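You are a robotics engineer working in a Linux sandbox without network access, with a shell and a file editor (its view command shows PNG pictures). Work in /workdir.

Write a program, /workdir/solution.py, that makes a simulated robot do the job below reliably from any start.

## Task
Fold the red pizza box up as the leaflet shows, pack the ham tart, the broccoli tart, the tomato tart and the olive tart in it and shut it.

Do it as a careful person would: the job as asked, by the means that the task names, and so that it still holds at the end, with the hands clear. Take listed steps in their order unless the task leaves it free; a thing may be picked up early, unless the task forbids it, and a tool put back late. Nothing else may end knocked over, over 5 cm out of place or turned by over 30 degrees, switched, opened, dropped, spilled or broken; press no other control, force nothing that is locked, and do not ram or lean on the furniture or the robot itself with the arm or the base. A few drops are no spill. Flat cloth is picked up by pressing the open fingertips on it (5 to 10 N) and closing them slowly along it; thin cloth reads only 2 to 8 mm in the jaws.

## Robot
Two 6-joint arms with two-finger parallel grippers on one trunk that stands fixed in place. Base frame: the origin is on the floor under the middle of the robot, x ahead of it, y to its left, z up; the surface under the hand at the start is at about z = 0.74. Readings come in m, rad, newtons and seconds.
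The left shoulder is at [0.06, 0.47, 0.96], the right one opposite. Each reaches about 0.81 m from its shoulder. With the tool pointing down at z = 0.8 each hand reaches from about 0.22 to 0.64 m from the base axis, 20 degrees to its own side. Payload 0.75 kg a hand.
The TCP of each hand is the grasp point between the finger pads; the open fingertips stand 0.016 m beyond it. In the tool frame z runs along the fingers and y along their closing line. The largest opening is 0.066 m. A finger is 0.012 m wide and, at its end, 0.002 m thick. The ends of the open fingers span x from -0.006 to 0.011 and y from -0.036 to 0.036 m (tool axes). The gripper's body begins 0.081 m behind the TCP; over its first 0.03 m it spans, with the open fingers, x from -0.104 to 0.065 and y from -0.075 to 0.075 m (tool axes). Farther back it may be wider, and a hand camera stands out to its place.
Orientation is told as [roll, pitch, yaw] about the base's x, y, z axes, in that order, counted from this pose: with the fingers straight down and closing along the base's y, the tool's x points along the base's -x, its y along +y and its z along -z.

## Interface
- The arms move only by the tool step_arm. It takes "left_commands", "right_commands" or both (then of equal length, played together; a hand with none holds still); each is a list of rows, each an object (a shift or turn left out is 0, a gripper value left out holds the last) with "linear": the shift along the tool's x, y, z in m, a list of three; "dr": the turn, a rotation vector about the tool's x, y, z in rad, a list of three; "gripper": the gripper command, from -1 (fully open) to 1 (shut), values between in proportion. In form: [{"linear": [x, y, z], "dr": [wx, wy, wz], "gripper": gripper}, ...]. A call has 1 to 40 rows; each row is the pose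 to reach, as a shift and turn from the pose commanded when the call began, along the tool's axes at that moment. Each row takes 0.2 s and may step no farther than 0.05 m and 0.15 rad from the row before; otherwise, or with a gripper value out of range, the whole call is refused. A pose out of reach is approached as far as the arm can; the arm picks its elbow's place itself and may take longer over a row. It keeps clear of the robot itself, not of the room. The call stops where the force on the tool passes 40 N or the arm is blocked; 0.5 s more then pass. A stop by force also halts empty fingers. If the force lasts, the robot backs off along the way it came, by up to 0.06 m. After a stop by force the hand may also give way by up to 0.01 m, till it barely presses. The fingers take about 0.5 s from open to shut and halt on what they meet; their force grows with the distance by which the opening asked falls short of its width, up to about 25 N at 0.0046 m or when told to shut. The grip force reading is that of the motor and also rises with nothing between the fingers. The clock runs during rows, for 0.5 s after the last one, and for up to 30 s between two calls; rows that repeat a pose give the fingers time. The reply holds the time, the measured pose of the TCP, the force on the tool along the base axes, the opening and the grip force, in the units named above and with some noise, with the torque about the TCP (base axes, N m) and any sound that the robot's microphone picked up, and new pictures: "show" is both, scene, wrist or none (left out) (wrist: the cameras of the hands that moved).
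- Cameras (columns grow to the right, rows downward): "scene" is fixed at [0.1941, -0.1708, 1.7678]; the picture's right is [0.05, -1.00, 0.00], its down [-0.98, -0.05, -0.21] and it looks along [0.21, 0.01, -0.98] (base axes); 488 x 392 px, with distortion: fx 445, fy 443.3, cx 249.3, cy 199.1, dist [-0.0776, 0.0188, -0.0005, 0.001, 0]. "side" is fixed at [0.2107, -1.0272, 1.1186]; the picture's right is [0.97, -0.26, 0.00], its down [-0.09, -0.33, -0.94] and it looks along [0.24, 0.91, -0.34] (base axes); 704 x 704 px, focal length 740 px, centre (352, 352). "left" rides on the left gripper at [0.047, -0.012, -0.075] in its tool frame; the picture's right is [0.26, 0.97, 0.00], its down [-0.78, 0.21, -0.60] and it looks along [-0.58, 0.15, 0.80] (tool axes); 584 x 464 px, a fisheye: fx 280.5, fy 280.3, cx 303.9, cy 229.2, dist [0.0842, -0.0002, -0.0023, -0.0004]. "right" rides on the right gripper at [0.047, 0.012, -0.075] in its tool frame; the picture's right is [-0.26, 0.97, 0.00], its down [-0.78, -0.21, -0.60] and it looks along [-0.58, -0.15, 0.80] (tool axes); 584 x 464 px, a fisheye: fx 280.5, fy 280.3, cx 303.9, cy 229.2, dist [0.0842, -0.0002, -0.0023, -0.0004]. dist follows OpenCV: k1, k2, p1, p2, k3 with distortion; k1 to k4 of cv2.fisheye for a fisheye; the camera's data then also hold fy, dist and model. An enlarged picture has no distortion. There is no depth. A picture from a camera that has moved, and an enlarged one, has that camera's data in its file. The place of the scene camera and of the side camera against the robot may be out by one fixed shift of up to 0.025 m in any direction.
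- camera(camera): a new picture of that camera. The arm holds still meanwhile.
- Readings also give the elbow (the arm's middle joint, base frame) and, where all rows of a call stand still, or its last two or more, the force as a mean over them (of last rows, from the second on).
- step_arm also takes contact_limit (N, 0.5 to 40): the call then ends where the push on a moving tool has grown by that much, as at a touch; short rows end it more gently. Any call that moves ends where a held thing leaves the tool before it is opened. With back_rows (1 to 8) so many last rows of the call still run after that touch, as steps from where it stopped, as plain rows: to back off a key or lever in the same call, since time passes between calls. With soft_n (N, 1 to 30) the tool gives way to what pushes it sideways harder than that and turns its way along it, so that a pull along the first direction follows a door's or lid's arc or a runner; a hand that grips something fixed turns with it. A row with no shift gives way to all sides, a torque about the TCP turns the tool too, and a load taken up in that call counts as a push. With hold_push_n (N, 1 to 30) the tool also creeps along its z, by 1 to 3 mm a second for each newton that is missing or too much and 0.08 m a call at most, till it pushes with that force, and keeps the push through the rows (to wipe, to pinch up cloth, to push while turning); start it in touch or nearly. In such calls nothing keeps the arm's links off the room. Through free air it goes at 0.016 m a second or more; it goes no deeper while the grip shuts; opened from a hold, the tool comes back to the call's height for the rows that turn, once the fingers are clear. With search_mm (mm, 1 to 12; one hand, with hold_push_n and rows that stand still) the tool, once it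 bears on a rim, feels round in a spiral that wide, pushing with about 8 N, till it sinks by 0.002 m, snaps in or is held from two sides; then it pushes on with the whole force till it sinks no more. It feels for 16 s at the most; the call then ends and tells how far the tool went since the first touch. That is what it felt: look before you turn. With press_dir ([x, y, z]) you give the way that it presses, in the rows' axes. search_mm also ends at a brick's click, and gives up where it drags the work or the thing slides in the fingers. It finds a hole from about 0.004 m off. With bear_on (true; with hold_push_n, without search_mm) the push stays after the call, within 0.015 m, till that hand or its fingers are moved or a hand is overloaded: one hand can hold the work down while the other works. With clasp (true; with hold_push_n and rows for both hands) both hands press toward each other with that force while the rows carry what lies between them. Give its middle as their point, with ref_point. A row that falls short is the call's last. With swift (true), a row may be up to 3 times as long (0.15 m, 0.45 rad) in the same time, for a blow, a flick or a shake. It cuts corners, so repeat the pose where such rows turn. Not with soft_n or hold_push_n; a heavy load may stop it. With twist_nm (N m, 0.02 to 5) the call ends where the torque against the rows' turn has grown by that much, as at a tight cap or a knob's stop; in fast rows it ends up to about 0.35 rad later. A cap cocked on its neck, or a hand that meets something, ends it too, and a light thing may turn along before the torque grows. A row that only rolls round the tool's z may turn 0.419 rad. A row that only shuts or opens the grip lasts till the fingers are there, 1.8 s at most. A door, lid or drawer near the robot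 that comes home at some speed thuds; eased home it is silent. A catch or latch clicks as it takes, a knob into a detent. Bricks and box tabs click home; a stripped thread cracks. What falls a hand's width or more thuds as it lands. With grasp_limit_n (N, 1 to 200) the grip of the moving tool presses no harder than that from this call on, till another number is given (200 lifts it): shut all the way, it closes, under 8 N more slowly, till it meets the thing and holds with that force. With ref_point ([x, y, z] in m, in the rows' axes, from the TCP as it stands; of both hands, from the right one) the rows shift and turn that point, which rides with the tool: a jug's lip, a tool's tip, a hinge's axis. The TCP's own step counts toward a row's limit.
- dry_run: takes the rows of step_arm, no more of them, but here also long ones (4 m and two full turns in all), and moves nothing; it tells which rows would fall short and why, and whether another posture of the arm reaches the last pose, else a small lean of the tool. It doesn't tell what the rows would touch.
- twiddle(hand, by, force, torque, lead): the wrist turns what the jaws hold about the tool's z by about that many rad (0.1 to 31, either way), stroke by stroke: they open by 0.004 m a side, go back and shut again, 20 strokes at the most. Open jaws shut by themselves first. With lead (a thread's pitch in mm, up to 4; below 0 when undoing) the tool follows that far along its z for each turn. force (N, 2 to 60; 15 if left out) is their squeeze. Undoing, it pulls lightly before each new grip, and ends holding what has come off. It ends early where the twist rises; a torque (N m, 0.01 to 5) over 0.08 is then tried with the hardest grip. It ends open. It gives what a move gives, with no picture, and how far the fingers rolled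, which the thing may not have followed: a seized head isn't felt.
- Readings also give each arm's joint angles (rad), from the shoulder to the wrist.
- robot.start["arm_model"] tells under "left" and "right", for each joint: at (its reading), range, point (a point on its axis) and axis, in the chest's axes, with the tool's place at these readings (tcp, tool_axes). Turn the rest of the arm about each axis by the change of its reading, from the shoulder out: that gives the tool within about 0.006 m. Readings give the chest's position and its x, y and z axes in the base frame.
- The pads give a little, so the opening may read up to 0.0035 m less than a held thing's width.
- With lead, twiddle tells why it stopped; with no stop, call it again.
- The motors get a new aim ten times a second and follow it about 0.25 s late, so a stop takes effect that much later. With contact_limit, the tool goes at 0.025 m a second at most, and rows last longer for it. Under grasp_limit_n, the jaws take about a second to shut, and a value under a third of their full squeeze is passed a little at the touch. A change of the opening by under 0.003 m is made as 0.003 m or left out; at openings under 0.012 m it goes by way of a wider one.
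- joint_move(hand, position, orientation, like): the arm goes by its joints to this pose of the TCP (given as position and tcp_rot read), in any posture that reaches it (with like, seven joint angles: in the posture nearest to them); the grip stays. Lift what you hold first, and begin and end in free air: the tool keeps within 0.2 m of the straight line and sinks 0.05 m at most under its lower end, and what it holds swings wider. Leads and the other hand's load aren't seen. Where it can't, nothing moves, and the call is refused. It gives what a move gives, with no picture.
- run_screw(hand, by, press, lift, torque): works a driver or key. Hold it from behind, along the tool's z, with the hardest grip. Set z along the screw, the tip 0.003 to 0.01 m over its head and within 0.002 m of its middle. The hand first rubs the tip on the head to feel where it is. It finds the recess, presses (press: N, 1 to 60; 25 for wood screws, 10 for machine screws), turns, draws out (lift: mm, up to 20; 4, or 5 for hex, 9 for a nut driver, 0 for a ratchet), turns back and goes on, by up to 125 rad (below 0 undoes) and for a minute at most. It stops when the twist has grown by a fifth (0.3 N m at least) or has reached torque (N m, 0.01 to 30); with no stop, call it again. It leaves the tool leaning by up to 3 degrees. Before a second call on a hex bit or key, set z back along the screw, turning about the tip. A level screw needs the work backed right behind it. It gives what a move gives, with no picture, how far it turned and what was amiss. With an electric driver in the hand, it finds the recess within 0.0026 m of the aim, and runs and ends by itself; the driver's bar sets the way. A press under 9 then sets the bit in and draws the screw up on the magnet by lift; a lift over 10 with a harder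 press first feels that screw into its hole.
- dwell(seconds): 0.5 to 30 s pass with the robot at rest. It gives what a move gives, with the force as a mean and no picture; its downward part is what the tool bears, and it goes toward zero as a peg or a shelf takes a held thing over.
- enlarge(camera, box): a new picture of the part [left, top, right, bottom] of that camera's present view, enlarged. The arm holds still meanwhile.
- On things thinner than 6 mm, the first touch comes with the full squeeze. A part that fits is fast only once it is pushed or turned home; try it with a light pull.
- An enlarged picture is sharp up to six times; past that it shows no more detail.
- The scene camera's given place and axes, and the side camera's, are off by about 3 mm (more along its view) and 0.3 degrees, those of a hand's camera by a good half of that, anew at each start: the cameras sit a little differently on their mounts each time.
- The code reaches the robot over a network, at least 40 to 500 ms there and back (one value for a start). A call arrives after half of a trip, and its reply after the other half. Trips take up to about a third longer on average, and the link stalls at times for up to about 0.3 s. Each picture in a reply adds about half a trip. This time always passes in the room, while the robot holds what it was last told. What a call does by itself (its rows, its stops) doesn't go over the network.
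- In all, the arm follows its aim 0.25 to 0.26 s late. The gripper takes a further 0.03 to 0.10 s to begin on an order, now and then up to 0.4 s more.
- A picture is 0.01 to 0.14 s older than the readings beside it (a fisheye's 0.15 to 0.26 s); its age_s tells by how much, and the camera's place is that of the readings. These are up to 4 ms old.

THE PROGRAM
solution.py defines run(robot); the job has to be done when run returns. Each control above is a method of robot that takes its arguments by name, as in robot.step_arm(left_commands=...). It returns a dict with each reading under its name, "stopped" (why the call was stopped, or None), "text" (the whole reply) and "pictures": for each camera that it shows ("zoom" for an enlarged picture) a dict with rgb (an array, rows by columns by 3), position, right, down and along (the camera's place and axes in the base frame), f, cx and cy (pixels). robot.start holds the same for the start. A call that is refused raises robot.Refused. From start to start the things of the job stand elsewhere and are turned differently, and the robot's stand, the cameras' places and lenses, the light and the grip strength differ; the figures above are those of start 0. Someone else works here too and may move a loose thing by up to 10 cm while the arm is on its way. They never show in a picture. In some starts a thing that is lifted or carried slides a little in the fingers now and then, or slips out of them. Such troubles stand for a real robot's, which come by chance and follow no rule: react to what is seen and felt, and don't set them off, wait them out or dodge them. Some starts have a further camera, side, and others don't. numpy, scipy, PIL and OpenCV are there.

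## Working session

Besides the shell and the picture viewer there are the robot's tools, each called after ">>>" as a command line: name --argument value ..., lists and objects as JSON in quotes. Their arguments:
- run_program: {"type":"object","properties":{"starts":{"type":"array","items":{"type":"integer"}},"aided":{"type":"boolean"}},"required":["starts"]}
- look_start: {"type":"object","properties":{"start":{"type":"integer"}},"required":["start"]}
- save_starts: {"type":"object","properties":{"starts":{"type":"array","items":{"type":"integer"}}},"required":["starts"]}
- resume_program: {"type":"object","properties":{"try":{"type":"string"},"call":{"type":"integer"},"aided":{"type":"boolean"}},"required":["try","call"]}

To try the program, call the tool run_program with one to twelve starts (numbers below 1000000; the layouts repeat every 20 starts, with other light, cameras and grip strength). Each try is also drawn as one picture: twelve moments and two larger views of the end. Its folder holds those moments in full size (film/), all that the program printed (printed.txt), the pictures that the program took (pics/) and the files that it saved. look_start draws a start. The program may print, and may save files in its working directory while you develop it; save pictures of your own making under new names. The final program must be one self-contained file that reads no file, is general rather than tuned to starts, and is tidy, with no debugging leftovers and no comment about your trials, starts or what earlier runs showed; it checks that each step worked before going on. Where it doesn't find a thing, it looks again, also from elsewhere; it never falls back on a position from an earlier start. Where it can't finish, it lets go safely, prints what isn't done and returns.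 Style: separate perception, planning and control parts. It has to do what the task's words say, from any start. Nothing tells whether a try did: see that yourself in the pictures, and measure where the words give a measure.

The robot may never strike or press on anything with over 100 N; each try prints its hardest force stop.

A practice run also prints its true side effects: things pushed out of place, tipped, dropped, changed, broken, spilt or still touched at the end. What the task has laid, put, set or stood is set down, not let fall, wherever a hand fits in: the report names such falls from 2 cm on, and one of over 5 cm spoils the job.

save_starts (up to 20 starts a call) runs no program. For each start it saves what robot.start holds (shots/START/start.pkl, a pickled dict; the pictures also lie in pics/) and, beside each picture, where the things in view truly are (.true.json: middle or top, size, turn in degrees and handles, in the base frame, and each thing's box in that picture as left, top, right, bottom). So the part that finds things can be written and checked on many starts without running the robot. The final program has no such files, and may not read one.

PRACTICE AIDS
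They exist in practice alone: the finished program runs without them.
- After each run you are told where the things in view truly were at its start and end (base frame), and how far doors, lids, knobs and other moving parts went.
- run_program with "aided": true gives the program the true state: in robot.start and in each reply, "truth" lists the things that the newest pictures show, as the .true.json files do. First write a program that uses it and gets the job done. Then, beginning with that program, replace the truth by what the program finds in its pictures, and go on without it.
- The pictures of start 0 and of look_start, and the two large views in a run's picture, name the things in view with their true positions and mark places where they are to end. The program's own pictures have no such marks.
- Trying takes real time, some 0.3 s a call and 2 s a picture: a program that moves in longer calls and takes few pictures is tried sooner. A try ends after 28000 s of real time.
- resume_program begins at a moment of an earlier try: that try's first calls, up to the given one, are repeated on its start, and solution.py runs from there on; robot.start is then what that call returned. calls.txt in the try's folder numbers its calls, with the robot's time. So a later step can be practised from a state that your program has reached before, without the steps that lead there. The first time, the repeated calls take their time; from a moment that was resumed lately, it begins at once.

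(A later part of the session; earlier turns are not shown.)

```bash
cd /workdir; cat dev/g_job.py dev/x_dev.py dev/e13.py dev/e16.py dev/e17.py dev/e19.py; cat mk
```

```text
# ---------------------------------------------------------------------------
# The job
# ---------------------------------------------------------------------------

ELASTIC, KEPT = rad(15.5), 0.63


class Job:
    def __init__(self, rig):
        self.rig = rig
        self.left, self.right = rig.left, rig.right
        self.box = None

    # -- looking ------------------------------------------------------------

    def find_blank(self):
        view = View(self.rig.reply["pictures"]["scene"])
        guess = search_box(view, Box(vec(0.4, -0.1, TABLE), 0.0), rad(np.arange(-180, 180, 4)), 0.5)
        self.box = fit_box(view, guess, (6, 4, 3, 2)).box

    def calibrate_arm(self, arm):
        rig, shots = self.rig, []
        for way in calibration_ways(arm.side, self.box):
            if arm.margin([way]) < 0.05:
                continue
            rig.travel(arm, way, TABLE + 0.12)
            view = rig.picture(arm)
            guess = search_box(view, self.box, self.box.heading + rad(np.arange(-10, 11, 2)), 0.08)
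            seen = fit_box(view, guess, (20, 12, 8, 5, 3, 2), slack=8)
            if len(seen.edges) > 60 and seen.share > 0.5:
                shots.append(Shot(arm.q, view, seen.edges))
        self.box, error = calibrate(arm, shots, self.box, arm is self.left)
        arm.goal = Way(*arm.pose())
        self.limit = extent(self.box)[1]
        self.log("cal", arm.side, [len(s.edges) for s in shots], error, deg(arm.offset), arm.shift * 1000, arm.seat[:3] * 1000)

    def look(self, creases=(), low=0.0, high=0.0):
        """Update the box from the right hand's camera; these creases may be anywhere in a range."""
        view = self.rig.picture(self.right)
        box = self.box
        if creases:
            still = [name for name in NAMES if name not in carried_by(creases[0])]
            seen = fit_box(view, box, (20, 12, 6, 3), names=still)
            if seen.share < 0.5:
                guess = search_box(view, box, box.heading + rad(np.arange(-45, 46, 3)), 0.1)
                seen = fit_box(view, guess, (20, 12, 6, 3), names=still)
            box = seen.box
            box = scan_creases(view, box, creases, low, high)
        seen = fit_box(view, box, (5, 3, 2) if creases else (20, 12, 6, 3, 2), loose=creases)
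        self.box = seen.box
        self.saw(view, seen, creases)

    # -- folding ------------------------------------------------------------

    def stand(self, stance, width, roll=0.0, yaw=0.0, slant=0.0):
        """Set the anchor finger down and press; returns the stance as it turned out."""
        rig, arm = self.rig, self.right
        high, low = (stance.way(width, roll, yaw, height=h).shifted(stance.out * h * slant) for h in (75 * MM, 8 * MM))
        rig.travel(arm, high, high.p[2], hold=0)
        rig.move(arm, [low], speed=0.014)
        rig.settle(arm)
        rig.move(arm, [stance.way(width, roll, yaw), stance.way(width, roll, yaw, press=10)], speed=0.003)
        felt = stance.as_felt(arm)
        sunk = Z * (felt.anchor - stance.anchor)[2]
        arm.goal = arm.goal.shifted(sunk)
        return replace(stance, anchor=stance.anchor + sunk)

    def step_off(self, stance, width, roll=0.0, yaw=0.0):
        return [stance.way(width, roll, yaw, height=6 * MM), stance.way(width, roll / 2, yaw, height=40 * MM),
                stance.way(OPEN, 0, yaw, height=85 * MM)]

    def lift_flap(self, flap, choice, top_roll=rad(35), grip=10.0, pull=5.0, turn=0.05, press=24.0):
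        """Pinch a low flap by its edge and roll the hand, so that friction takes the edge along."""
        rig, arm = self.rig, self.right
        inset = min(flap.widest_inset(self.box, 2.5 * MM), 16 * MM)
        first = rad(-2.3)
        width = min(flap.opening(self.box, inset, first), OPEN)
        wide = min(width + 4 * MM, OPEN)
        stance = self.stand(flap.stance(self.box, inset, *choice), wide, first)
        rig.move(arm, [stance.way(wide, first, press=press), stance.way(width, first, squeeze=9 * MM, press=press)],
                 hold=2, grasp_limit_n=grip)
        held = arm.width
        ways, roll = [], first
        while roll < top_roll:
            roll = min(top_roll, roll + min(turn, 0.006 * (1 + len(ways))))
            span = held - inset * (1 - np.cos(roll)) - (inset * np.sin(roll)) ** 2 / (2 * (width - inset))
            ways.append(stance.way(span, roll, squeeze=9 * MM, press=press, pull=pull))
        rig.move(arm, ways, turn=0.14, hold=0)
        self.log("lift w", width * 1000, held * 1000, arm.width * 1000, self.true(flap.creases))
        stance, held = stance.as_felt(arm), arm.width
        rig.move(arm, [stance.way(held, top_roll, squeeze=-3 * MM, press=8), stance.way(held + 3 * MM, top_roll)]
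                 + self.step_off(stance, wide, top_roll), speed=0.012, grasp_limit_n=200)

    def survey(self, flap, choice, low=None):
        """Look down on a flap, whose angle is known or else is no less than low."""
        way = flap.stance(self.box, 20 * MM, *choice[:2], 0.0).way(OPEN, height=170 * MM)
        self.rig.travel(self.right, way, HOVER + TIP)
        count = len(flap.creases)
        if low is None:
            self.look()
        else:
            self.look(flap.creases, low / count, rad(110) / count)

    def overfold_flap(self, flap, choice, peak):
        """Squeeze a raised flap upright and roll it on over to the peak angle."""
        rig, arm = self.rig, self.right
        inset = min(flap.widest_inset(self.box, 3 * MM), flap.deepest)
        final, peak = peak <= flap.highest_peak(inset), min(peak, flap.highest_peak(inset))
        stance = self.stand(flap.stance(self.box, inset, *choice), OPEN, slant=np.tan(FINGER_LEAN))
        bend, back = overfold_path(flap, self.box, stance, inset, peak)
        for part in np.array_split(bend, self.parts):
            rig.move(arm, list(part), speed=0.004, turn=0.05, hold=0, grasp_limit_n=200)
            moved = stance.as_felt(arm).anchor - stance.anchor
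            self.log("over", inset * 1000, deg(peak), "w", arm.goal.width * 1000, arm.width * 1000, arm.grip_force, "a", stance.out @ moved * 1000, moved[2] * 1000, "F", arm.force[2], self.true(flap.creases + self.also), self.where())
        if final:
            rig.note(rig.robot.dwell(seconds=20))
            self.log("dwelt", self.true(flap.creases))
        back = [way for way in back if way.R[:, 2] @ stance.out > np.sin(flap.away)]
        off = [stance.way(OPEN, flap.away, height=h).shifted(-stance.out * h * np.tan(flap.away)) for h in (6 * MM, 90 * MM)]
        rig.move(arm, back + off, speed=0.012)
        return peak

    def fold_flap(self, name, rest, peak):
        """Bend a flap until it stays at the given angle by itself."""
        flap, rig, arm = FLAPS[name], self.rig, self.right
        count = len(flap.creases)
        choice, _ = best_stance(arm, flap, self.box)
        self.log("==", name, choice[0], choice[1], deg(choice[2]))
        self.survey(flap, choice)
        for _ in range(10):
            angle = flap.angle(self.box)
            if angle > rest - rad(3):
                return
            if angle < rad(30):
                self.lift_flap(flap, choice)
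                self.survey(flap, choice, angle - rad(4))
            else:
                tried = self.overfold_flap(flap, choice, peak)
                self.survey(flap, choice, angle - rad(4))
                if tried == peak:
                    peak += min(rest - flap.angle(self.box), rad(8))
        raise Failure(f"the {name} won't stay folded")

    def slide_box(self, name, x, y, heading):
        """Take an upright wall by its faces and slide the box to a new place."""
        rig, arm = self.rig, self.right
        places = [self.box] + slide_path(self.box, x, y, heading, self.limit)
        sign = min((1, -1), key=lambda s: strain(arm, [wall_grip(b, name, s, 0.0) for b in places]))
        above = wall_grip(self.box, name, sign, 30 * MM, 55 * MM)
        rig.travel(arm, above, HOVER + TIP, hold=0)
        rig.move(arm, [wall_grip(self.box, name, sign, 30 * MM)], speed=0.014)
        rig.settle(arm)
        rig.move(arm, [wall_grip(self.box, name, sign, 0.0)], hold=3, grasp_limit_n=20)
        self.log("held", arm.width * 1000, arm.grip_force)
        rig.move(arm, [wall_grip(b, name, sign, 0.0, 1.5 * MM) for b in places], speed=0.01, turn=0.04)
        self.box = places[-1]
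        rig.move(arm, [replace(arm.goal, width=30 * MM)], hold=2, grasp_limit_n=200)
        rig.move(arm, [wall_grip(self.box, name, sign, 30 * MM, 55 * MM)], hold=0)

    def fold_ear(self, name, rest):
        """Turn an ear of an upright side in until it stays at the given angle."""
        rig, arm = self.rig, self.right
        peak = rad(142)

        def cost(sign):
            stance, _, steps = ear_sweep(self.box, name, sign, peak)
            return strain(arm, [stance.way(width, EAR_ROLL, yaw) for width, yaw in steps])

        self.log("==", name)
        self.survey_ear(name, min((1, -1), key=cost))
        for _ in range(4):
            angle = self.box.angles[name]
            if angle > rest - rad(10):
                return
            sign = min((1, -1), key=cost)
            stance, reached, steps = ear_sweep(self.box, name, sign, peak)
            stance = self.stand(stance, steps[0][0], EAR_ROLL, steps[0][1])
            path = [stance.way(width, EAR_ROLL, yaw, squeeze=2 * MM, press=24) for width, yaw in steps]
            marks = [self.true([name, PANELS[name].parent])]
            rig.move(arm, path[::2] + path[-1:], speed=0.006, turn=0.12, hold=0)
            marks.append(self.true([name, PANELS[name].parent]))
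            if reached > rad(130):
                rig.note(rig.robot.dwell(seconds=15))
                marks.append(self.true([name, PANELS[name].parent]))
            self.log("ear", deg(reached), arm.width * 1000, (stance.as_felt(arm).anchor - stance.anchor) * 1000, arm.force[2], *marks)
            back = steps[::-1][:1 + int((reached - KEPT * (reached - ELASTIC)) / rad(3)) + 4]
            rig.move(arm, [stance.way(width, EAR_ROLL, yaw, press=12) for width, yaw in back[2::3]]
                     + [stance.way(back[-1][0], EAR_ROLL, back[-1][1], height=h) for h in (6 * MM, 75 * MM)], speed=0.012)
            self.survey_ear(name, sign, angle - rad(4))

    def survey_ear(self, name, sign, low=None):
        panel = PANELS[name]
        spot = self.box.at(0.6 * PANELS[panel.parent].hinge[0], panel.hinge[1] * 0.6, CARD)
        self.rig.travel(self.right, Stance(spot, self.box.R @ panel.out, sign).way(OPEN, height=170 * MM), HOVER + TIP)
        if low is None:
            self.look()
        else:
            self.look((name,), low, rad(120))


import pickle,base64,zlib
np.set_printoptions(precision=1, suppress=True, linewidth=160)
class Counted:
    def __init__(s,robot,n=0): s.r=robot; s.n=n; s.start=robot.start; s.Refused=robot.Refused; s.truth={}; s.t=0
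    def __getattr__(s,k):
        def f(**a):
            r=getattr(s.r,k)(**a); s.n+=1; s.t=r.get('time',s.t)
            for t in r.get('truth') or []: s.truth[t['name'].replace('red pizza box ','').replace('lid wing','wing').replace('lid flap','flap')]=dict(t,n=s.n)
            ex=[l for l in r['text'].split('\n') if l and not l.startswith(('time:','left_','right_','chest','right joints','left joints','stops so far'))]
            if r.get('stopped') or any('heard' in l or 'sound' in l or 'short' in l or 'click' in l for l in ex): print('   !!',s.n,str(ex)[:200])
            return r
        return f
def fmt(x): return f'{x:.1f}' if isinstance(x,(float,np.floating)) else str(x)
class Dev(Job):
    parts=1; also=(); dwell=0; cheat=1
    def where(s):
        t=s.rig.robot.truth.get('red pizza box'); return np.array(t['centre'][:2])*1000 if t else ''
    def resync(s,call,**angles):
        s.rig.robot.n=call
        for a in (s.left,s.right): a.read(s.rig.reply); a.restart(); a.adrift=True
        s.box=s.box.bent(**{k.replace('_',' '):rad(v) for k,v in angles.items()})
    def log(s,*a): print(*map(fmt,a))
    def true(s,names):
        R=s.rig.robot; return 'T'+'+'.join(f"{R.truth[n]['now']:.0f}" if n in R.truth and R.truth[n]['n']==R.n else '?' for n in names)
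    def all(s):
        R=s.rig.robot; print('   all',' '.join(f"{''.join(w[0] for w in n.split())}:{R.truth[n]['now']:.0f}" for n in NAMES[1:] if n in R.truth and R.truth[n]['n']==R.n and abs(R.truth[n]['now'])>1))
    def saw(s,view,seen,creases):
        R=s.rig.robot; t=R.truth.get('red pizza box'); b=seen.box
        print(f"  saw#{R.n} n{len(seen.edges)} {seen.share:.2f}",b.p[:2]*1000,f"z{(b.p[2]-TABLE)*1000:.1f} h{deg(b.heading):.1f}",'+'.join(f'{deg(b.angles[n]):.0f}' for n in creases),s.true(creases) if creases else '')
        bad={n:rad(t['now']) for n,t in R.truth.items() if n in b.angles and t['n']==R.n and abs(t['now']-deg(b.angles[n]))>(4 if n in creases else 5)}
        if bad:
            print('   CHEAT' if s.cheat else '   WRONG',' '.join(f"{''.join(w[0] for w in n.split())}:{deg(b.angles[n]):.0f}>{deg(a):.0f}" for n,a in bad.items()))
            if s.cheat: s.box=b.bent(**bad)
        pickle.dump((view.p,view.R,view.pivot,np.packbits(view.clear),b.p,b.heading,b.angles,{n:t['now'] for n,t in R.truth.items() if 'now' in t and t['n']==R.n},({k:x for k,x in view.lens.items() if k!='rgb'},cv2.imencode('.png',view.rgb)[1])),open(f'look{R.n:03d}.pkl','wb'))
    def zoom(s,P,half,c='side'):
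        v=s.cams[c]; x,y=v.project(np.array(P)); H,W=v.lens['hw']; a=half*v.lens['f']/np.linalg.norm(P-v.p); b=a*H/W
        return s.rig.robot.enlarge(camera=c,box=[int(max(0,x-a)),int(max(0,y-b)),int(min(W,x+a)),int(min(H,y+b))])
    def save(s,name):
        R=s.rig.robot; s.rig.robot=None; rp=s.rig.reply; s.rig.reply=None
        pickle.dump((R.n,s.__dict__),open(f'ck_{name}.pkl','wb')); s.rig.robot=R; s.rig.reply=rp; print(f'## {name} call {R.n} t {R.t:.0f}')
def begin(robot):
    import sys,types
    m=sys.modules['sol']=types.ModuleType('sol')
    for k,c in list(globals().items()):
        if isinstance(c,type) and c.__module__==__name__: c.__module__='sol'; setattr(m,k,c)
    if 'STATE' in globals():
        n,d=pickle.loads(zlib.decompress(base64.b64decode(STATE)))
        j=Dev.__new__(Dev); j.__dict__=d; j.rig.robot=Counted(robot,n); j.rig.reply=robot.start; return j
    j=Dev(Rig(Counted(robot))); j.cams={}
    for c in ('side','scene'):
        if c in robot.start['pictures']:
            v=View(robot.start['pictures'][c]); v.lens={k:x for k,x in v.lens.items() if k!='rgb'}; v.lens['hw']=v.rgb.shape[:2]; v.rgb=v.log=v.red=v.clear=None; j.cams[c]=v
    return j
def run(robot):
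    j=begin(robot); j.right.adrift=j.left.adrift=True; j.cheat=1; j.limit=extent(j.box)[1]
    j.fold_flap('left side',rad(90)); j.save('ls')
    j.limit=np.maximum(j.limit-(0,.02),(.55,-9))
    j.slide_box('left side',.40,j.limit[1]-.206,0.)
    j.fold_flap('right side',rad(90)); j.all()
    j.slide_box('right side',.40,j.limit[1]-.206,0.); j.save('rs')
    for n in ('left front','right front','left back','right back'):
        j.fold_ear(n+' ear',rad(86)); j.all()
    j.save('ears')
def press_way(arm,point,tilt=rad(48),lap=12*MM,force=0.):
    h=unit((point-arm.kin.shoulder)*(1,1,0)); z=h*np.sin(tilt)-Z*np.cos(tilt)
    R=tool_axes(z,np.cross(Z,h))
    foot=R@vec(TIP_X+TIP_HALF+lap*.35,0,TIP-lap)
    f=-Z*force
    return Way(point-foot,R,0.,f,np.cross(foot,f))
def run(robot):
    j=begin(robot); rig,arm,L=j.rig,j.right,j.left
    N=['front wall','wall top','inner wall']
    rig.travel(arm,Way(vec(.36,-.40,.95),arm.goal.R),.95)
    j.calibrate_arm(L)
    rig.travel(L,Way(vec(.3,.12,.98),TOOL_DOWN,0.),.95)
    path=[w.shifted(j.box.R@X*.062) for w in lock_path(j.box,1)]
    rig.travel(arm,path[0],TABLE+.14); rig.settle(arm); rig.move(arm,[path[1]],speed=.01)
    for w in path[2:]:
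        rig.move(arm,[w],speed=.004,hold=1)
        j.log((arm.pose()[0]-w.p)*1000,arm.width*1000,arm.grip_force,arm.force,j.true(N+['left side','left front ear']),j.where())
    for k in (3,):
        rig.move(arm,[replace(w.shifted(-Z*k*MM),force=-Z*12)],speed=.002,hold=2)
        j.log((arm.pose()[0]-w.p)*1000,arm.width*1000,arm.grip_force,arm.force,j.true(N+['left side','left front ear']),j.where())
    j.box=j.box.bent(**{'front wall':rad(90),'wall top':rad(60),'inner wall':rad(120),'left side':rad(88),'right side':rad(88)})
    rig.note(rig.robot.dwell(seconds=3)); j.box=replace(j.box,p=vec(*(j.where()/1000+(.004,.0035)),TABLE)); j.log(j.true(N),j.where())
    apex=j.box.at(-.045,.085,.0595)
    rig.travel(L,press_way(L,apex+Z*.03),TABLE+.12); rig.settle(L); rig.move(L,[press_way(L,apex+Z*.006)],speed=.005); rig.settle(L)
    j.log('hover',(L.pose()[0]-L.goal.p)*1000,L.force,L.q); j.zoom(apex,.11); rig.picture(L); j.save('hov')
    for F in (0,10,20,30,38,-1,44,50,56,62,70):
        if F<0:
            rig.move(arm,[arm.goal],hold=5,grasp_limit_n=12); j.log('soft',arm.width*1000,arm.grip_force,arm.force,j.true(N)); j.zoom(apex,.06); continue
        ok=rig.move(L,[press_way(L,apex,force=F)],speed=.003,hold=3)
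        j.log(F,(L.pose()[0]-L.goal.p)*1000,L.force,arm.width*1000,j.true(N),j.where())
        if not ok or 'click' in rig.reply['text']: break
    j.zoom(apex,.11)
    rig.move(L,[press_way(L,apex),press_way(L,apex+Z*.04)],speed=.01); j.log(j.true(N))
    rig.move(arm,[replace(w,width=.03),replace(w,width=.066),replace(w,width=.066).shifted(Z*.08)]); rig.picture(arm); j.log(j.true(N+['left side','left front ear']),j.where())
def run(robot):
    j=begin(robot); rig,arm,L=j.rig,j.right,j.left
    j.resync(449,front_wall=90,wall_top=90,inner_wall=90,left_side=90,right_side=90,left_front_ear=90,right_front_ear=90)
    rig.travel(L,Way(vec(.3,.15,.99),TOOL_DOWN),.95)
    for name in ('left wing','right wing'):
        j.fold_flap(name,rad(88),rad(152)); j.all(); j.save(name[0]+'w')
    j.fold_flap('flap',rad(33),rad(152)); j.all(); j.save('f30')
    j.fold_flap('flap',rad(92),rad(160)); j.all(); j.save('f90')
def run(robot):
    j=begin(robot); rig,arm,L=j.rig,j.right,j.left
    N=['back wall','lid','flap','left wing','right side']
    def rep(t,pic=False):
        if pic: rig.robot.camera(camera='side')
        j.log(t,j.true(N),j.where(),'R',(arm.pose()[0]-arm.goal.p)*1000,arm.width*1000,'L',(L.pose()[0]-L.goal.p)*1000,L.width*1000)
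    b=j.box=j.box.bent(**{'right side':rad(90),'left side':rad(90)})
    j.zoom(vec(.66,-.22,.87),.17,'scene'); rep('start',1)
    rig.travel(L,side_hold(b,.02,.08),TABLE+.13,hold=0); rig.move(L,[side_hold(b,.02,.03)],speed=.014); rig.settle(L)
    rig.move(L,[side_hold(b,.02)],speed=.01); rig.move(L,[side_hold(b,0.)],hold=3); rig.move(L,[side_hold(b,0.,press=16)],hold=2); rep('held')
    sign=min((1,-1),key=lambda s:strain(arm,[flap_grip(lid_at(b,a,min(a,12)),s,0.) for a in (0,20,45)]))
    rig.travel(arm,flap_grip(b,sign,.025,.05),TABLE+.12,hold=0); rig.move(arm,[flap_grip(b,sign,.025)],speed=.014); rig.settle(arm)
    rig.move(arm,[flap_grip(b,sign,0.)],hold=3)
    rig.move(arm,[flap_grip(lid_at(b,a,min(a,12)),sign,0.) for a in range(0,46,5)],speed=.015); rep('lifted',1)
    rig.note(rig.robot.dwell(seconds=12))
    rig.move(arm,[flap_grip(lid_at(b,a,l),sign,0.) for a,l in ((38,9),(31,5),(24,1))],speed=.015,hold=0)
    rig.move(arm,[flap_grip(lid_at(b,24,1),sign,.025,o) for o in (0,0,.07)],speed=.015); rep('let go',1); j.save('lift')
    arc=((14,0),(22,3),(32,8),(45,11),(60,12),(75,12),(90,14))
    sign=min((1,-1),key=lambda s:strain(arm,[lid_scoop(lid_at(b,*a),s) for a in arc])); j.log(sign,arm.margin([lid_scoop(lid_at(b,*a),sign) for a in arc]))
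    rig.travel(arm,lid_scoop(lid_at(b,*arc[0]),sign).shifted(-b.R@Y*.045),TABLE+.2,hold=0)
    for a in arc: rig.move(arm,[lid_scoop(lid_at(b,*a),sign)],speed=.015,hold=0); rep(a,a[0] in (22,90))
    rig.note(rig.robot.dwell(seconds=15))
    rig.move(arm,[lid_scoop(lid_at(b,*a),sign) for a in ((75,8),(60,3),(42,0))],speed=.02); rep('back',1); j.save('up')
    P=((60,8,68,66,0),(75,12,52,66,0),(88,12,40,40,0),(90,25,25,31,2),(90,40,10,31,2),(89,55,-5,31,2),(87,70,-18,31,2),(85,81,-26,31,2),(85,86,-28,31,2),(88,85,-12,50,2),(90,90,-8,50,4),(90,90,-8,50,12))
    path=lambda s:[lid_fork(lid_at(b,50,0),s,rad(78),off=.04)]+[lid_fork(lid_at(b,k,l),s,rad(t),w*MM,press=F) for k,l,t,w,F in P]
    sign=min((1,-1),key=lambda s:strain(arm,path(s))); j.log(sign,arm.margin(path(sign))); W=path(sign)
    rig.move(arm,[arm.goal.shifted(-Y*.06)],hold=0); rig.travel(arm,W[0].shifted(-Y*.04),0,hold=0); rig.move(arm,[W[0]]); rig.settle(arm)
    for p,w in zip(P,W[1:]):
        rig.move(arm,[w],speed=.012,hold=0); rep(p[:2],p[1] in (25,81,86,90))
        if p[1]==25:
            j.save('caged')
            rig.move(L,[side_hold(b,0.),side_hold(b,.012),side_hold(b,.012),side_hold(b,.012,.05),side_hold(b,.012,.05).shifted(Y*.2+Z*.03)],speed=.02); rep('left off')
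    j.zoom(b.at(0,.03,.04),.13)
    rig.note(rig.robot.dwell(seconds=15)); j.save('shut')
    for h in (.005,.02,.06): rig.move(arm,[replace(w,force=0*Z).shifted(Z*h)],speed=.006); rep(h,1)
    rig.note(rig.robot.dwell(seconds=30)); rep('end',1)
#!/bin/bash
# ./mk exp.py [runs/NNN/ck_name.pkl]
cd /workdir; cat dev/[a-w]_*.py dev/x_dev.py dev/$1 > solution.py
if [ -n "$2" ]; then python3 -c "
import base64,zlib,sys
print('STATE='+repr(base64.b64encode(zlib.compress(open('$2','rb').read())).decode()))" >> solution.py; fi
python3 -m py_compile solution.py
```

```bash
cd /workdir; cat sim/S.py sim/a8.py; ls runs | tail -30; ls tmp; df -h . | tail -1
```

```text
exec(open('/workdir/tmp/L.py').read())
import mujoco
def V(a): return ' '.join(f'{x:.6g}' for x in np.ravel(a))
LEN={'front wall':176,'wall top':169,'inner wall':169,'back wall':176,'lid':164,'flap':152}
class Sim:
    "my own model of the blank and two floating hands"
    def __init__(s,rest={},peak={},mu_t=.25,mu_c=.4,mu_f=.55,My=.3,scale={},p=(.4,-.23),heading=0.,klin=(2500,2500,1300),start={},lock=False,tarts=False):
        meshes=[];
        def body(n):
            P=PANELS[n]; o=PANELS[P.parent].hinge*(P.parent!='base') if P.parent else None
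            h=P.hinge*(n!='base'); c=P.corners-h
            if n=='base': c=c*(85/86.5,90/91.6,1)
            meshes.append(f'<mesh name="{n}" vertex="{V(np.concatenate([c+Z*CARD/2,c-Z*CARD/2]))}"/>')
            g=f'<geom name="{n}" type="mesh" mesh="{n}" density="170" friction="{mu_c}" rgba=".8 .25 .25 1" contype="1" conaffinity="7"/>'
            if n=='base': head=f'<body name="base" pos="{p[0]} {p[1]} {TABLE+CARD/2}" euler="0 0 {heading}"><freejoint/>'
            else: head=f'<body name="{n}" pos="{V(h-o)}"><joint name="{n}" axis="{V(np.cross(P.out,Z))}" range="-1.6 2.7" armature="2e-5" damping=".002"/>'
            return head+g+''.join(body(k) for k,q in PANELS.items() if q.parent==n)+'</body>'
        blank=body('base')
        F=finger_points(0.)[:120].reshape(20,6,3); tip,root=F[0],F[-1]; ext=root+(root-tip)*(27/70)*vec(.3,.3,1)
        meshes.append(f'<mesh name="f0" vertex="{V(np.concatenate([tip,root,ext]))}"/><mesh name="f1" vertex="{V(np.concatenate([tip,root,ext])*(1,-1,1))}"/>')
        hands=''
        for h,y in (('right',-.2),('left',.2)):
            fs=''.join(f'<body name="{h}{i}"><joint name="{h}{i}" type="slide" axis="0 {1-2*i} 0" range="0 .033" damping="60" armature=".2"/><geom name="{h}{i}" type="mesh" mesh="f{i}" mass=".03" friction="{mu_f}" priority="2" contype="2" conaffinity="5" rgba=".3 .3 .3 1"/></body>' for i in (0,1))
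            hands+=f'<body name="{h}" pos=".35 {y} 1.1" euler="0 3.14159 0" gravcomp="1"><freejoint name="{h}"/><inertial pos="0 0 0" mass="1" diaginertia=".005 .005 .005"/><geom name="{h}palm" type="box" size=".0845 .075 .015" pos="-.0195 0 -.096" contype="2" conaffinity="5" rgba=".5 .5 .5 .25"/>{fs.replace("<body ","<body gravcomp=\"1\" ")}</body>'
        eq=''.join(f'<joint joint1="{h}0" joint2="{h}1" solref=".004 1"/>' for h in ('right','left'))
        if lock: eq+=''.join(f'<joint joint1="{n}" polycoef="1.5708 0 0 0 0" solref=".004 1"/>' for n in ('front wall','wall top','inner wall'))
        xml=f'''<mujoco><compiler angle="radian"/><option timestep=".001" cone="elliptic" impratio="10" integrator="implicitfast"/><default><geom solref=".004 1" solimp=".95 .99 .001"/></default><asset>{''.join(meshes)}</asset><worldbody>
<geom name="table" type="plane" size="1 1 .1" pos="0 0 {TABLE}" friction="{mu_t}" priority="1" contype="4" conaffinity="3"/>{blank}{hands}</worldbody><equality>{eq}</equality></mujoco>'''
        s.m=m=mujoco.MjModel.from_xml_string(xml); s.d=d=mujoco.MjData(m); s.N=NAMES[1:]
        s.qa=np.array([m.joint(n).qposadr[0] for n in s.N]); s.da=np.array([m.joint(n).dofadr[0] for n in s.N]); s.ja=np.array([m.joint(n).id for n in s.N])
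        s.My=np.array([My*scale.get(n,1)*LEN.get(n,48 if 'ear' in n else 159 if 'wing' in n else 176)/176 for n in s.N])
        s.rest=rad([float(rest.get(n,0)) for n in s.N]); s.peak=np.array([rad(peak[n]) if n in peak else r/.65+rad(15.5) if r>0 else rad(15.5) for n,r in zip(s.N,s.rest)])
        d.qpos[s.qa]=[rad(start[n]) if n in start else r for n,r in zip(s.N,s.rest)]; s.klin=np.array(klin,float); s.grip=25.
        mujoco.mj_forward(m,d); s.goal={h:Way(*s.pose(h)) for h in ('right','left')}; s.frames=[]; s.vel={}
        for h in s.goal: d.joint(h+'0').qpos=d.joint(h+'1').qpos=.033
        s.law()
    def pose(s,h='right'): b=s.d.body(h); return b.xpos.copy(),b.xmat.reshape(3,3).copy()
    def width(s,h='right'): return s.d.joint(h+'0').qpos[0]+s.d.joint(h+'1').qpos[0]
    def law(s):
        q=s.d.qpos[s.qa]; e=rad(15.5); s.peak=np.maximum(s.peak,q)
        s.rest=np.maximum(s.rest,.63*(q-e)); s.rest=np.minimum(s.rest,q+rad(20))
        k=s.My/(e+.37*(s.peak-e)); m=s.m
        m.jnt_stiffness[s.ja]=k; m.qpos_spring[s.qa]=s.rest; m.dof_frictionloss[s.da]=k*rad(3)
    def put(s,w,h='right'):
        j=s.d.joint(h); j.qpos[:3]=w.p; j.qpos[3:]=Rotation.from_matrix(w.R).as_quat(scalar_first=True); j.qvel[:]=0
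        s.d.joint(h+'0').qpos=s.d.joint(h+'1').qpos=w.width/2; s.goal[h]=w; mujoco.mj_forward(s.m,s.d)
    def tick(s,n=1):
        d=s.d
        for _ in range(n):
            for h,w in s.goal.items():
                p,R=s.pose(h); j=d.joint(h); da=s.m.joint(h).dofadr[0]
                s.m.dof_damping[da:da+3]=150; s.m.dof_damping[da+3:da+6]=2
                f=s.klin*(w.p-p)+w.force+150*s.vel.get(h,0); E=w.R@R.T; t=40*.5*vec(E[2,1]-E[1,2],E[0,2]-E[2,0],E[1,0]-E[0,1])+w.torque
                d.xfrc_applied[s.m.body(h).id]=np.concatenate([f,t]); g=np.clip((w.width-(.0046 if w.width<=0 else 0)-s.width(h))*25/.0046,-s.grip,25)
                d.joint(h+'0').qfrc_applied=d.joint(h+'1').qfrc_applied=g
            s.law(); mujoco.mj_step(s.m,d,4)
    def move(s,ways,h='right',speed=.04,turn=.5,hold=.15):
        if not isinstance(ways,dict): ways={h:ways}
        for i in range(len(next(iter(ways.values())))):
            a={h:s.goal[h] for h in ways}; b={h:ways[h][i] for h in ways}
            T=max(max(np.linalg.norm(b[h].p-a[h].p)/speed,np.linalg.norm(rotvec(a[h].R.T@b[h].R))/turn,abs(b[h].width-a[h].width)/.1,np.linalg.norm(b[h].force-a[h].force)/60,.02) for h in a)
            n=int(T/.02)+1
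            s.vel={h:(b[h].p-a[h].p)/(n*.02) for h in a}
            for k in range(n):
                for h in a: s.goal[h]=a[h].toward(b[h],(k+1)/n)
                s.tick(5)
        s.vel={}; s.tick(int(hold/.004))
    def ang(s,*names): return [float(deg(s.d.qpos[s.qa[s.N.index(n)]])) for n in names]
    def box(s):
        b=s.d.body('base'); R=b.xmat.reshape(3,3); return Box(b.xpos-Z*CARD/2,np.arctan2(R[1,0],R[0,0]),dict(zip(s.N,s.d.qpos[s.qa].copy())))
    def force(s,h='right'): w=s.goal[h]; return s.klin*(w.p-s.pose(h)[0])+w.force
    def rep(s,*names,h='right'):
        b=s.box(); return '+'.join(f'{a:.0f}' for a in s.ang(*names))+f' w{s.width(h)*1000:.0f} F{s.force(h).round(0)} box{((b.p-(.4,-.23,TABLE))*1000).round(0)} h{deg(b.heading):.0f}'
    def snap(s,text='',right=Y,up=Z,centre=None,half=.11,size=260):
        m,d=s.m,s.d; im=np.full((size,size,3),255,np.uint8); c=s.box().at(0,.08,.06) if centre is None else centre
        px=lambda P:np.stack([size/2+(P-c)@right/half*size/2,size/2-(P-c)@up/half*size/2],-1)
        for g in range(1,m.ngeom):
            if m.geom_type[g]==7: i=m.geom_dataid[g]; v=m.mesh_vert[m.mesh_vertadr[i]:m.mesh_vertadr[i]+m.mesh_vertnum[i]]
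            else: v=np.array([(a,b,e) for a in(-1,1) for b in(-1,1) for e in(-1,1)])*m.geom_size[g]
            P=d.geom_xpos[g]+v@d.geom_xmat[g].reshape(3,3).T; n=m.geom(g).name
            col=(0,140,0) if 'ear' in n or 'wing' in n else (200,170,170) if 'side' in n else (0,0,220) if n in PANELS else (60,60,60)
            cv2.polylines(im,[cv2.convexHull((px(P)*16).astype(np.int32))],True,col,1,cv2.LINE_AA,4)
        cv2.putText(im,text,(2,12),0,.38,(0,0,0)); s.frames.append(im)
TRAY={'left side':87,'right side':87,'left front ear':80,'right front ear':80,'left back ear':82,'right back ear':82}
exec(open('/workdir/sim/S.py').read())
N=['back wall','lid','flap']
def trial(i,REST,show=True,E=2.5):
    rng=np.random.default_rng(i)
    sl,sb,sf,mu,muf,muc=rng.uniform((.7,.85,.7,.45,.5,.35),(1.15,1.2,1.15,.7,.7,.55)); err=rng.uniform(-E,E,2); errl=rng.uniform(-2,2,3); rest=REST+rng.uniform(-4,4)
    S=Sim({**TRAY,'left side':90,'right side':90,'left front ear':90,'right front ear':90,'front wall':90,'wall top':90,'inner wall':90,'left wing':91,'right wing':91,'flap':rest,'back wall':45,'lid':8},peak={'back wall':85},scale={'lid':sl,'back wall':sb,'flap':sf},mu_c=muc,mu_t=mu,mu_f=muf,My=.4,lock=True); S.tick(50)
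    S.m.body('base').mass+=.1
    b=S.box(); bl=replace(b,p=b.p+errl*MM); b.p=b.p+vec(0,*err)*MM; sn=lambda t:S.snap(t,centre=vec(.4,-.23,.88),half=.2,size=300)
    S.put(side_hold(bl,.02),'left'); S.move([side_hold(bl,0.),side_hold(bl,0.,press=16)],'left')
    S.put(lid_fork(lid_at(b,40,5),1,rad(62),0.)); L=[]
    rp=lambda:L.append('+'.join(f'{a:.0f}' for a in S.ang(*N))+f'/{(S.box().p[1]+.23)*1000:.0f}')
    S.move([lid_fork(lid_at(b,a,13),1,rad(65),0.) for a in (50,65,84)]+[lid_fork(lid_at(b,84,13),1,rad(65),.048),lid_cage(lid_at(b,92,22,REST+10),1,2)],speed=.1); sn('release')
    S.move([side_hold(bl,0.),side_hold(bl,.012),side_hold(bl,.012,.05),side_hold(bl,.012,.05).shifted(Y*.08)],'left',speed=.15); rp()
    S.move([lid_cage(lid_at(b,*p),1,2) for p in ((90,42,REST+10),(87,60,REST+6))]+[lid_fork(lid_at(b,87,60),1,rad(38),w,press=2) for w in (.048,0.)],speed=.08); rp()
    S.move([flap_tuck(lid_at(bl,87,60,REST),.02).shifted(Y*.07),flap_tuck(lid_at(bl,87,60,REST),.02),flap_tuck(lid_at(bl,87,62,REST+14),push=3)],'left',speed=.08); rp(); sn('over')
    S.move([S.goal['right'].shifted(Z*.01-Y*.02,force=0*Z),back_stop(lid_at(b,88),1,.02).shifted(Z*.04),back_stop(lid_at(b,88),1,.02),back_stop(lid_at(b,88),1,push=4)],speed=.1); rp(); sn('stop')
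    for p,F in (((88,68,86),7),((88,72,101),11),((88,81,99),11)):
        S.move({'left':[flap_tuck(lid_at(bl,*p),push=F)],'right':[back_stop(lid_at(b,88),1,push=F-1)]}); rp(); sn(str(p))
    S.move({'left':[flap_tuck(lid_at(bl,*p),.012).shifted(Z*.008)],'right':[back_stop(lid_at(b,88),1,.005)]},hold=.5); rp()
    S.move([S.goal['left'].shifted(Y*.1)],'left',speed=.2)
    S.move([S.goal['right'].shifted(Z*.08),lid_fork(lid_at(b,87,78),1,rad(10),0.),lid_fork(lid_at(b,87,94),1,rad(10),0.,press=10)],speed=.1)
    S.move([S.goal['right'].shifted(Z*.06,force=0*Z)],hold=1); rp(); ok=sum(S.ang(*N[:2]))>177 and S.ang('flap')[0]>70
    if show: print('ok ' if ok else 'BAD',(vec(sl,sb,sf,mu,muf,muc)*100).round().astype(int),int(rest),*L)
    return ok,S
if __name__=='__main__':
  for i in range(12): ok,S=trial(i,60)
  sheet(S.frames,6)
032_start0
033_start0
034_start0
035_start0
036_start0
037_start0
038_start0
039_start0
040_start0
041_start0
042_start0
043_start0
044_start0
045_start0
046_start0
047_start0
048_start0
049_start1
049_start12
049_start2
049_start25
049_start3
049_start8
050_start0
051_start0
052_start0
053_start0
054_start0
055_start0
056_start0
L.py
a.png
b.png
dry
dry.py
dry2.py
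fit00.png
fit01.png
fit02.png
fit04.png
fit06.png
fit07.png
fit09.png
fit10.png
fit12.png
fit13.png
fit15.png
fit16.png
fit18.png
fit19.png
fit21.png
fit22.png
fit24.png
fit25.png
fit27.png
fit28.png
fit30.png
fit31.png
fit33.png
fit34.png
fit36.png
fit37.png
fit39.png
fit40.png
fit42.png
fit43.png
fit45.png
geo.py
id.py
id2.py
id3.py
id4.py
lay.py
r1.py
r2.py
r3.py
rect.npy
rect.py
scenes0.png
scenes1.png
t.py
t1.py
t2.py
t3.py
t4.py
t5.py
t6.py
/dev/vda        252G  1.8G   80G   3% /
```

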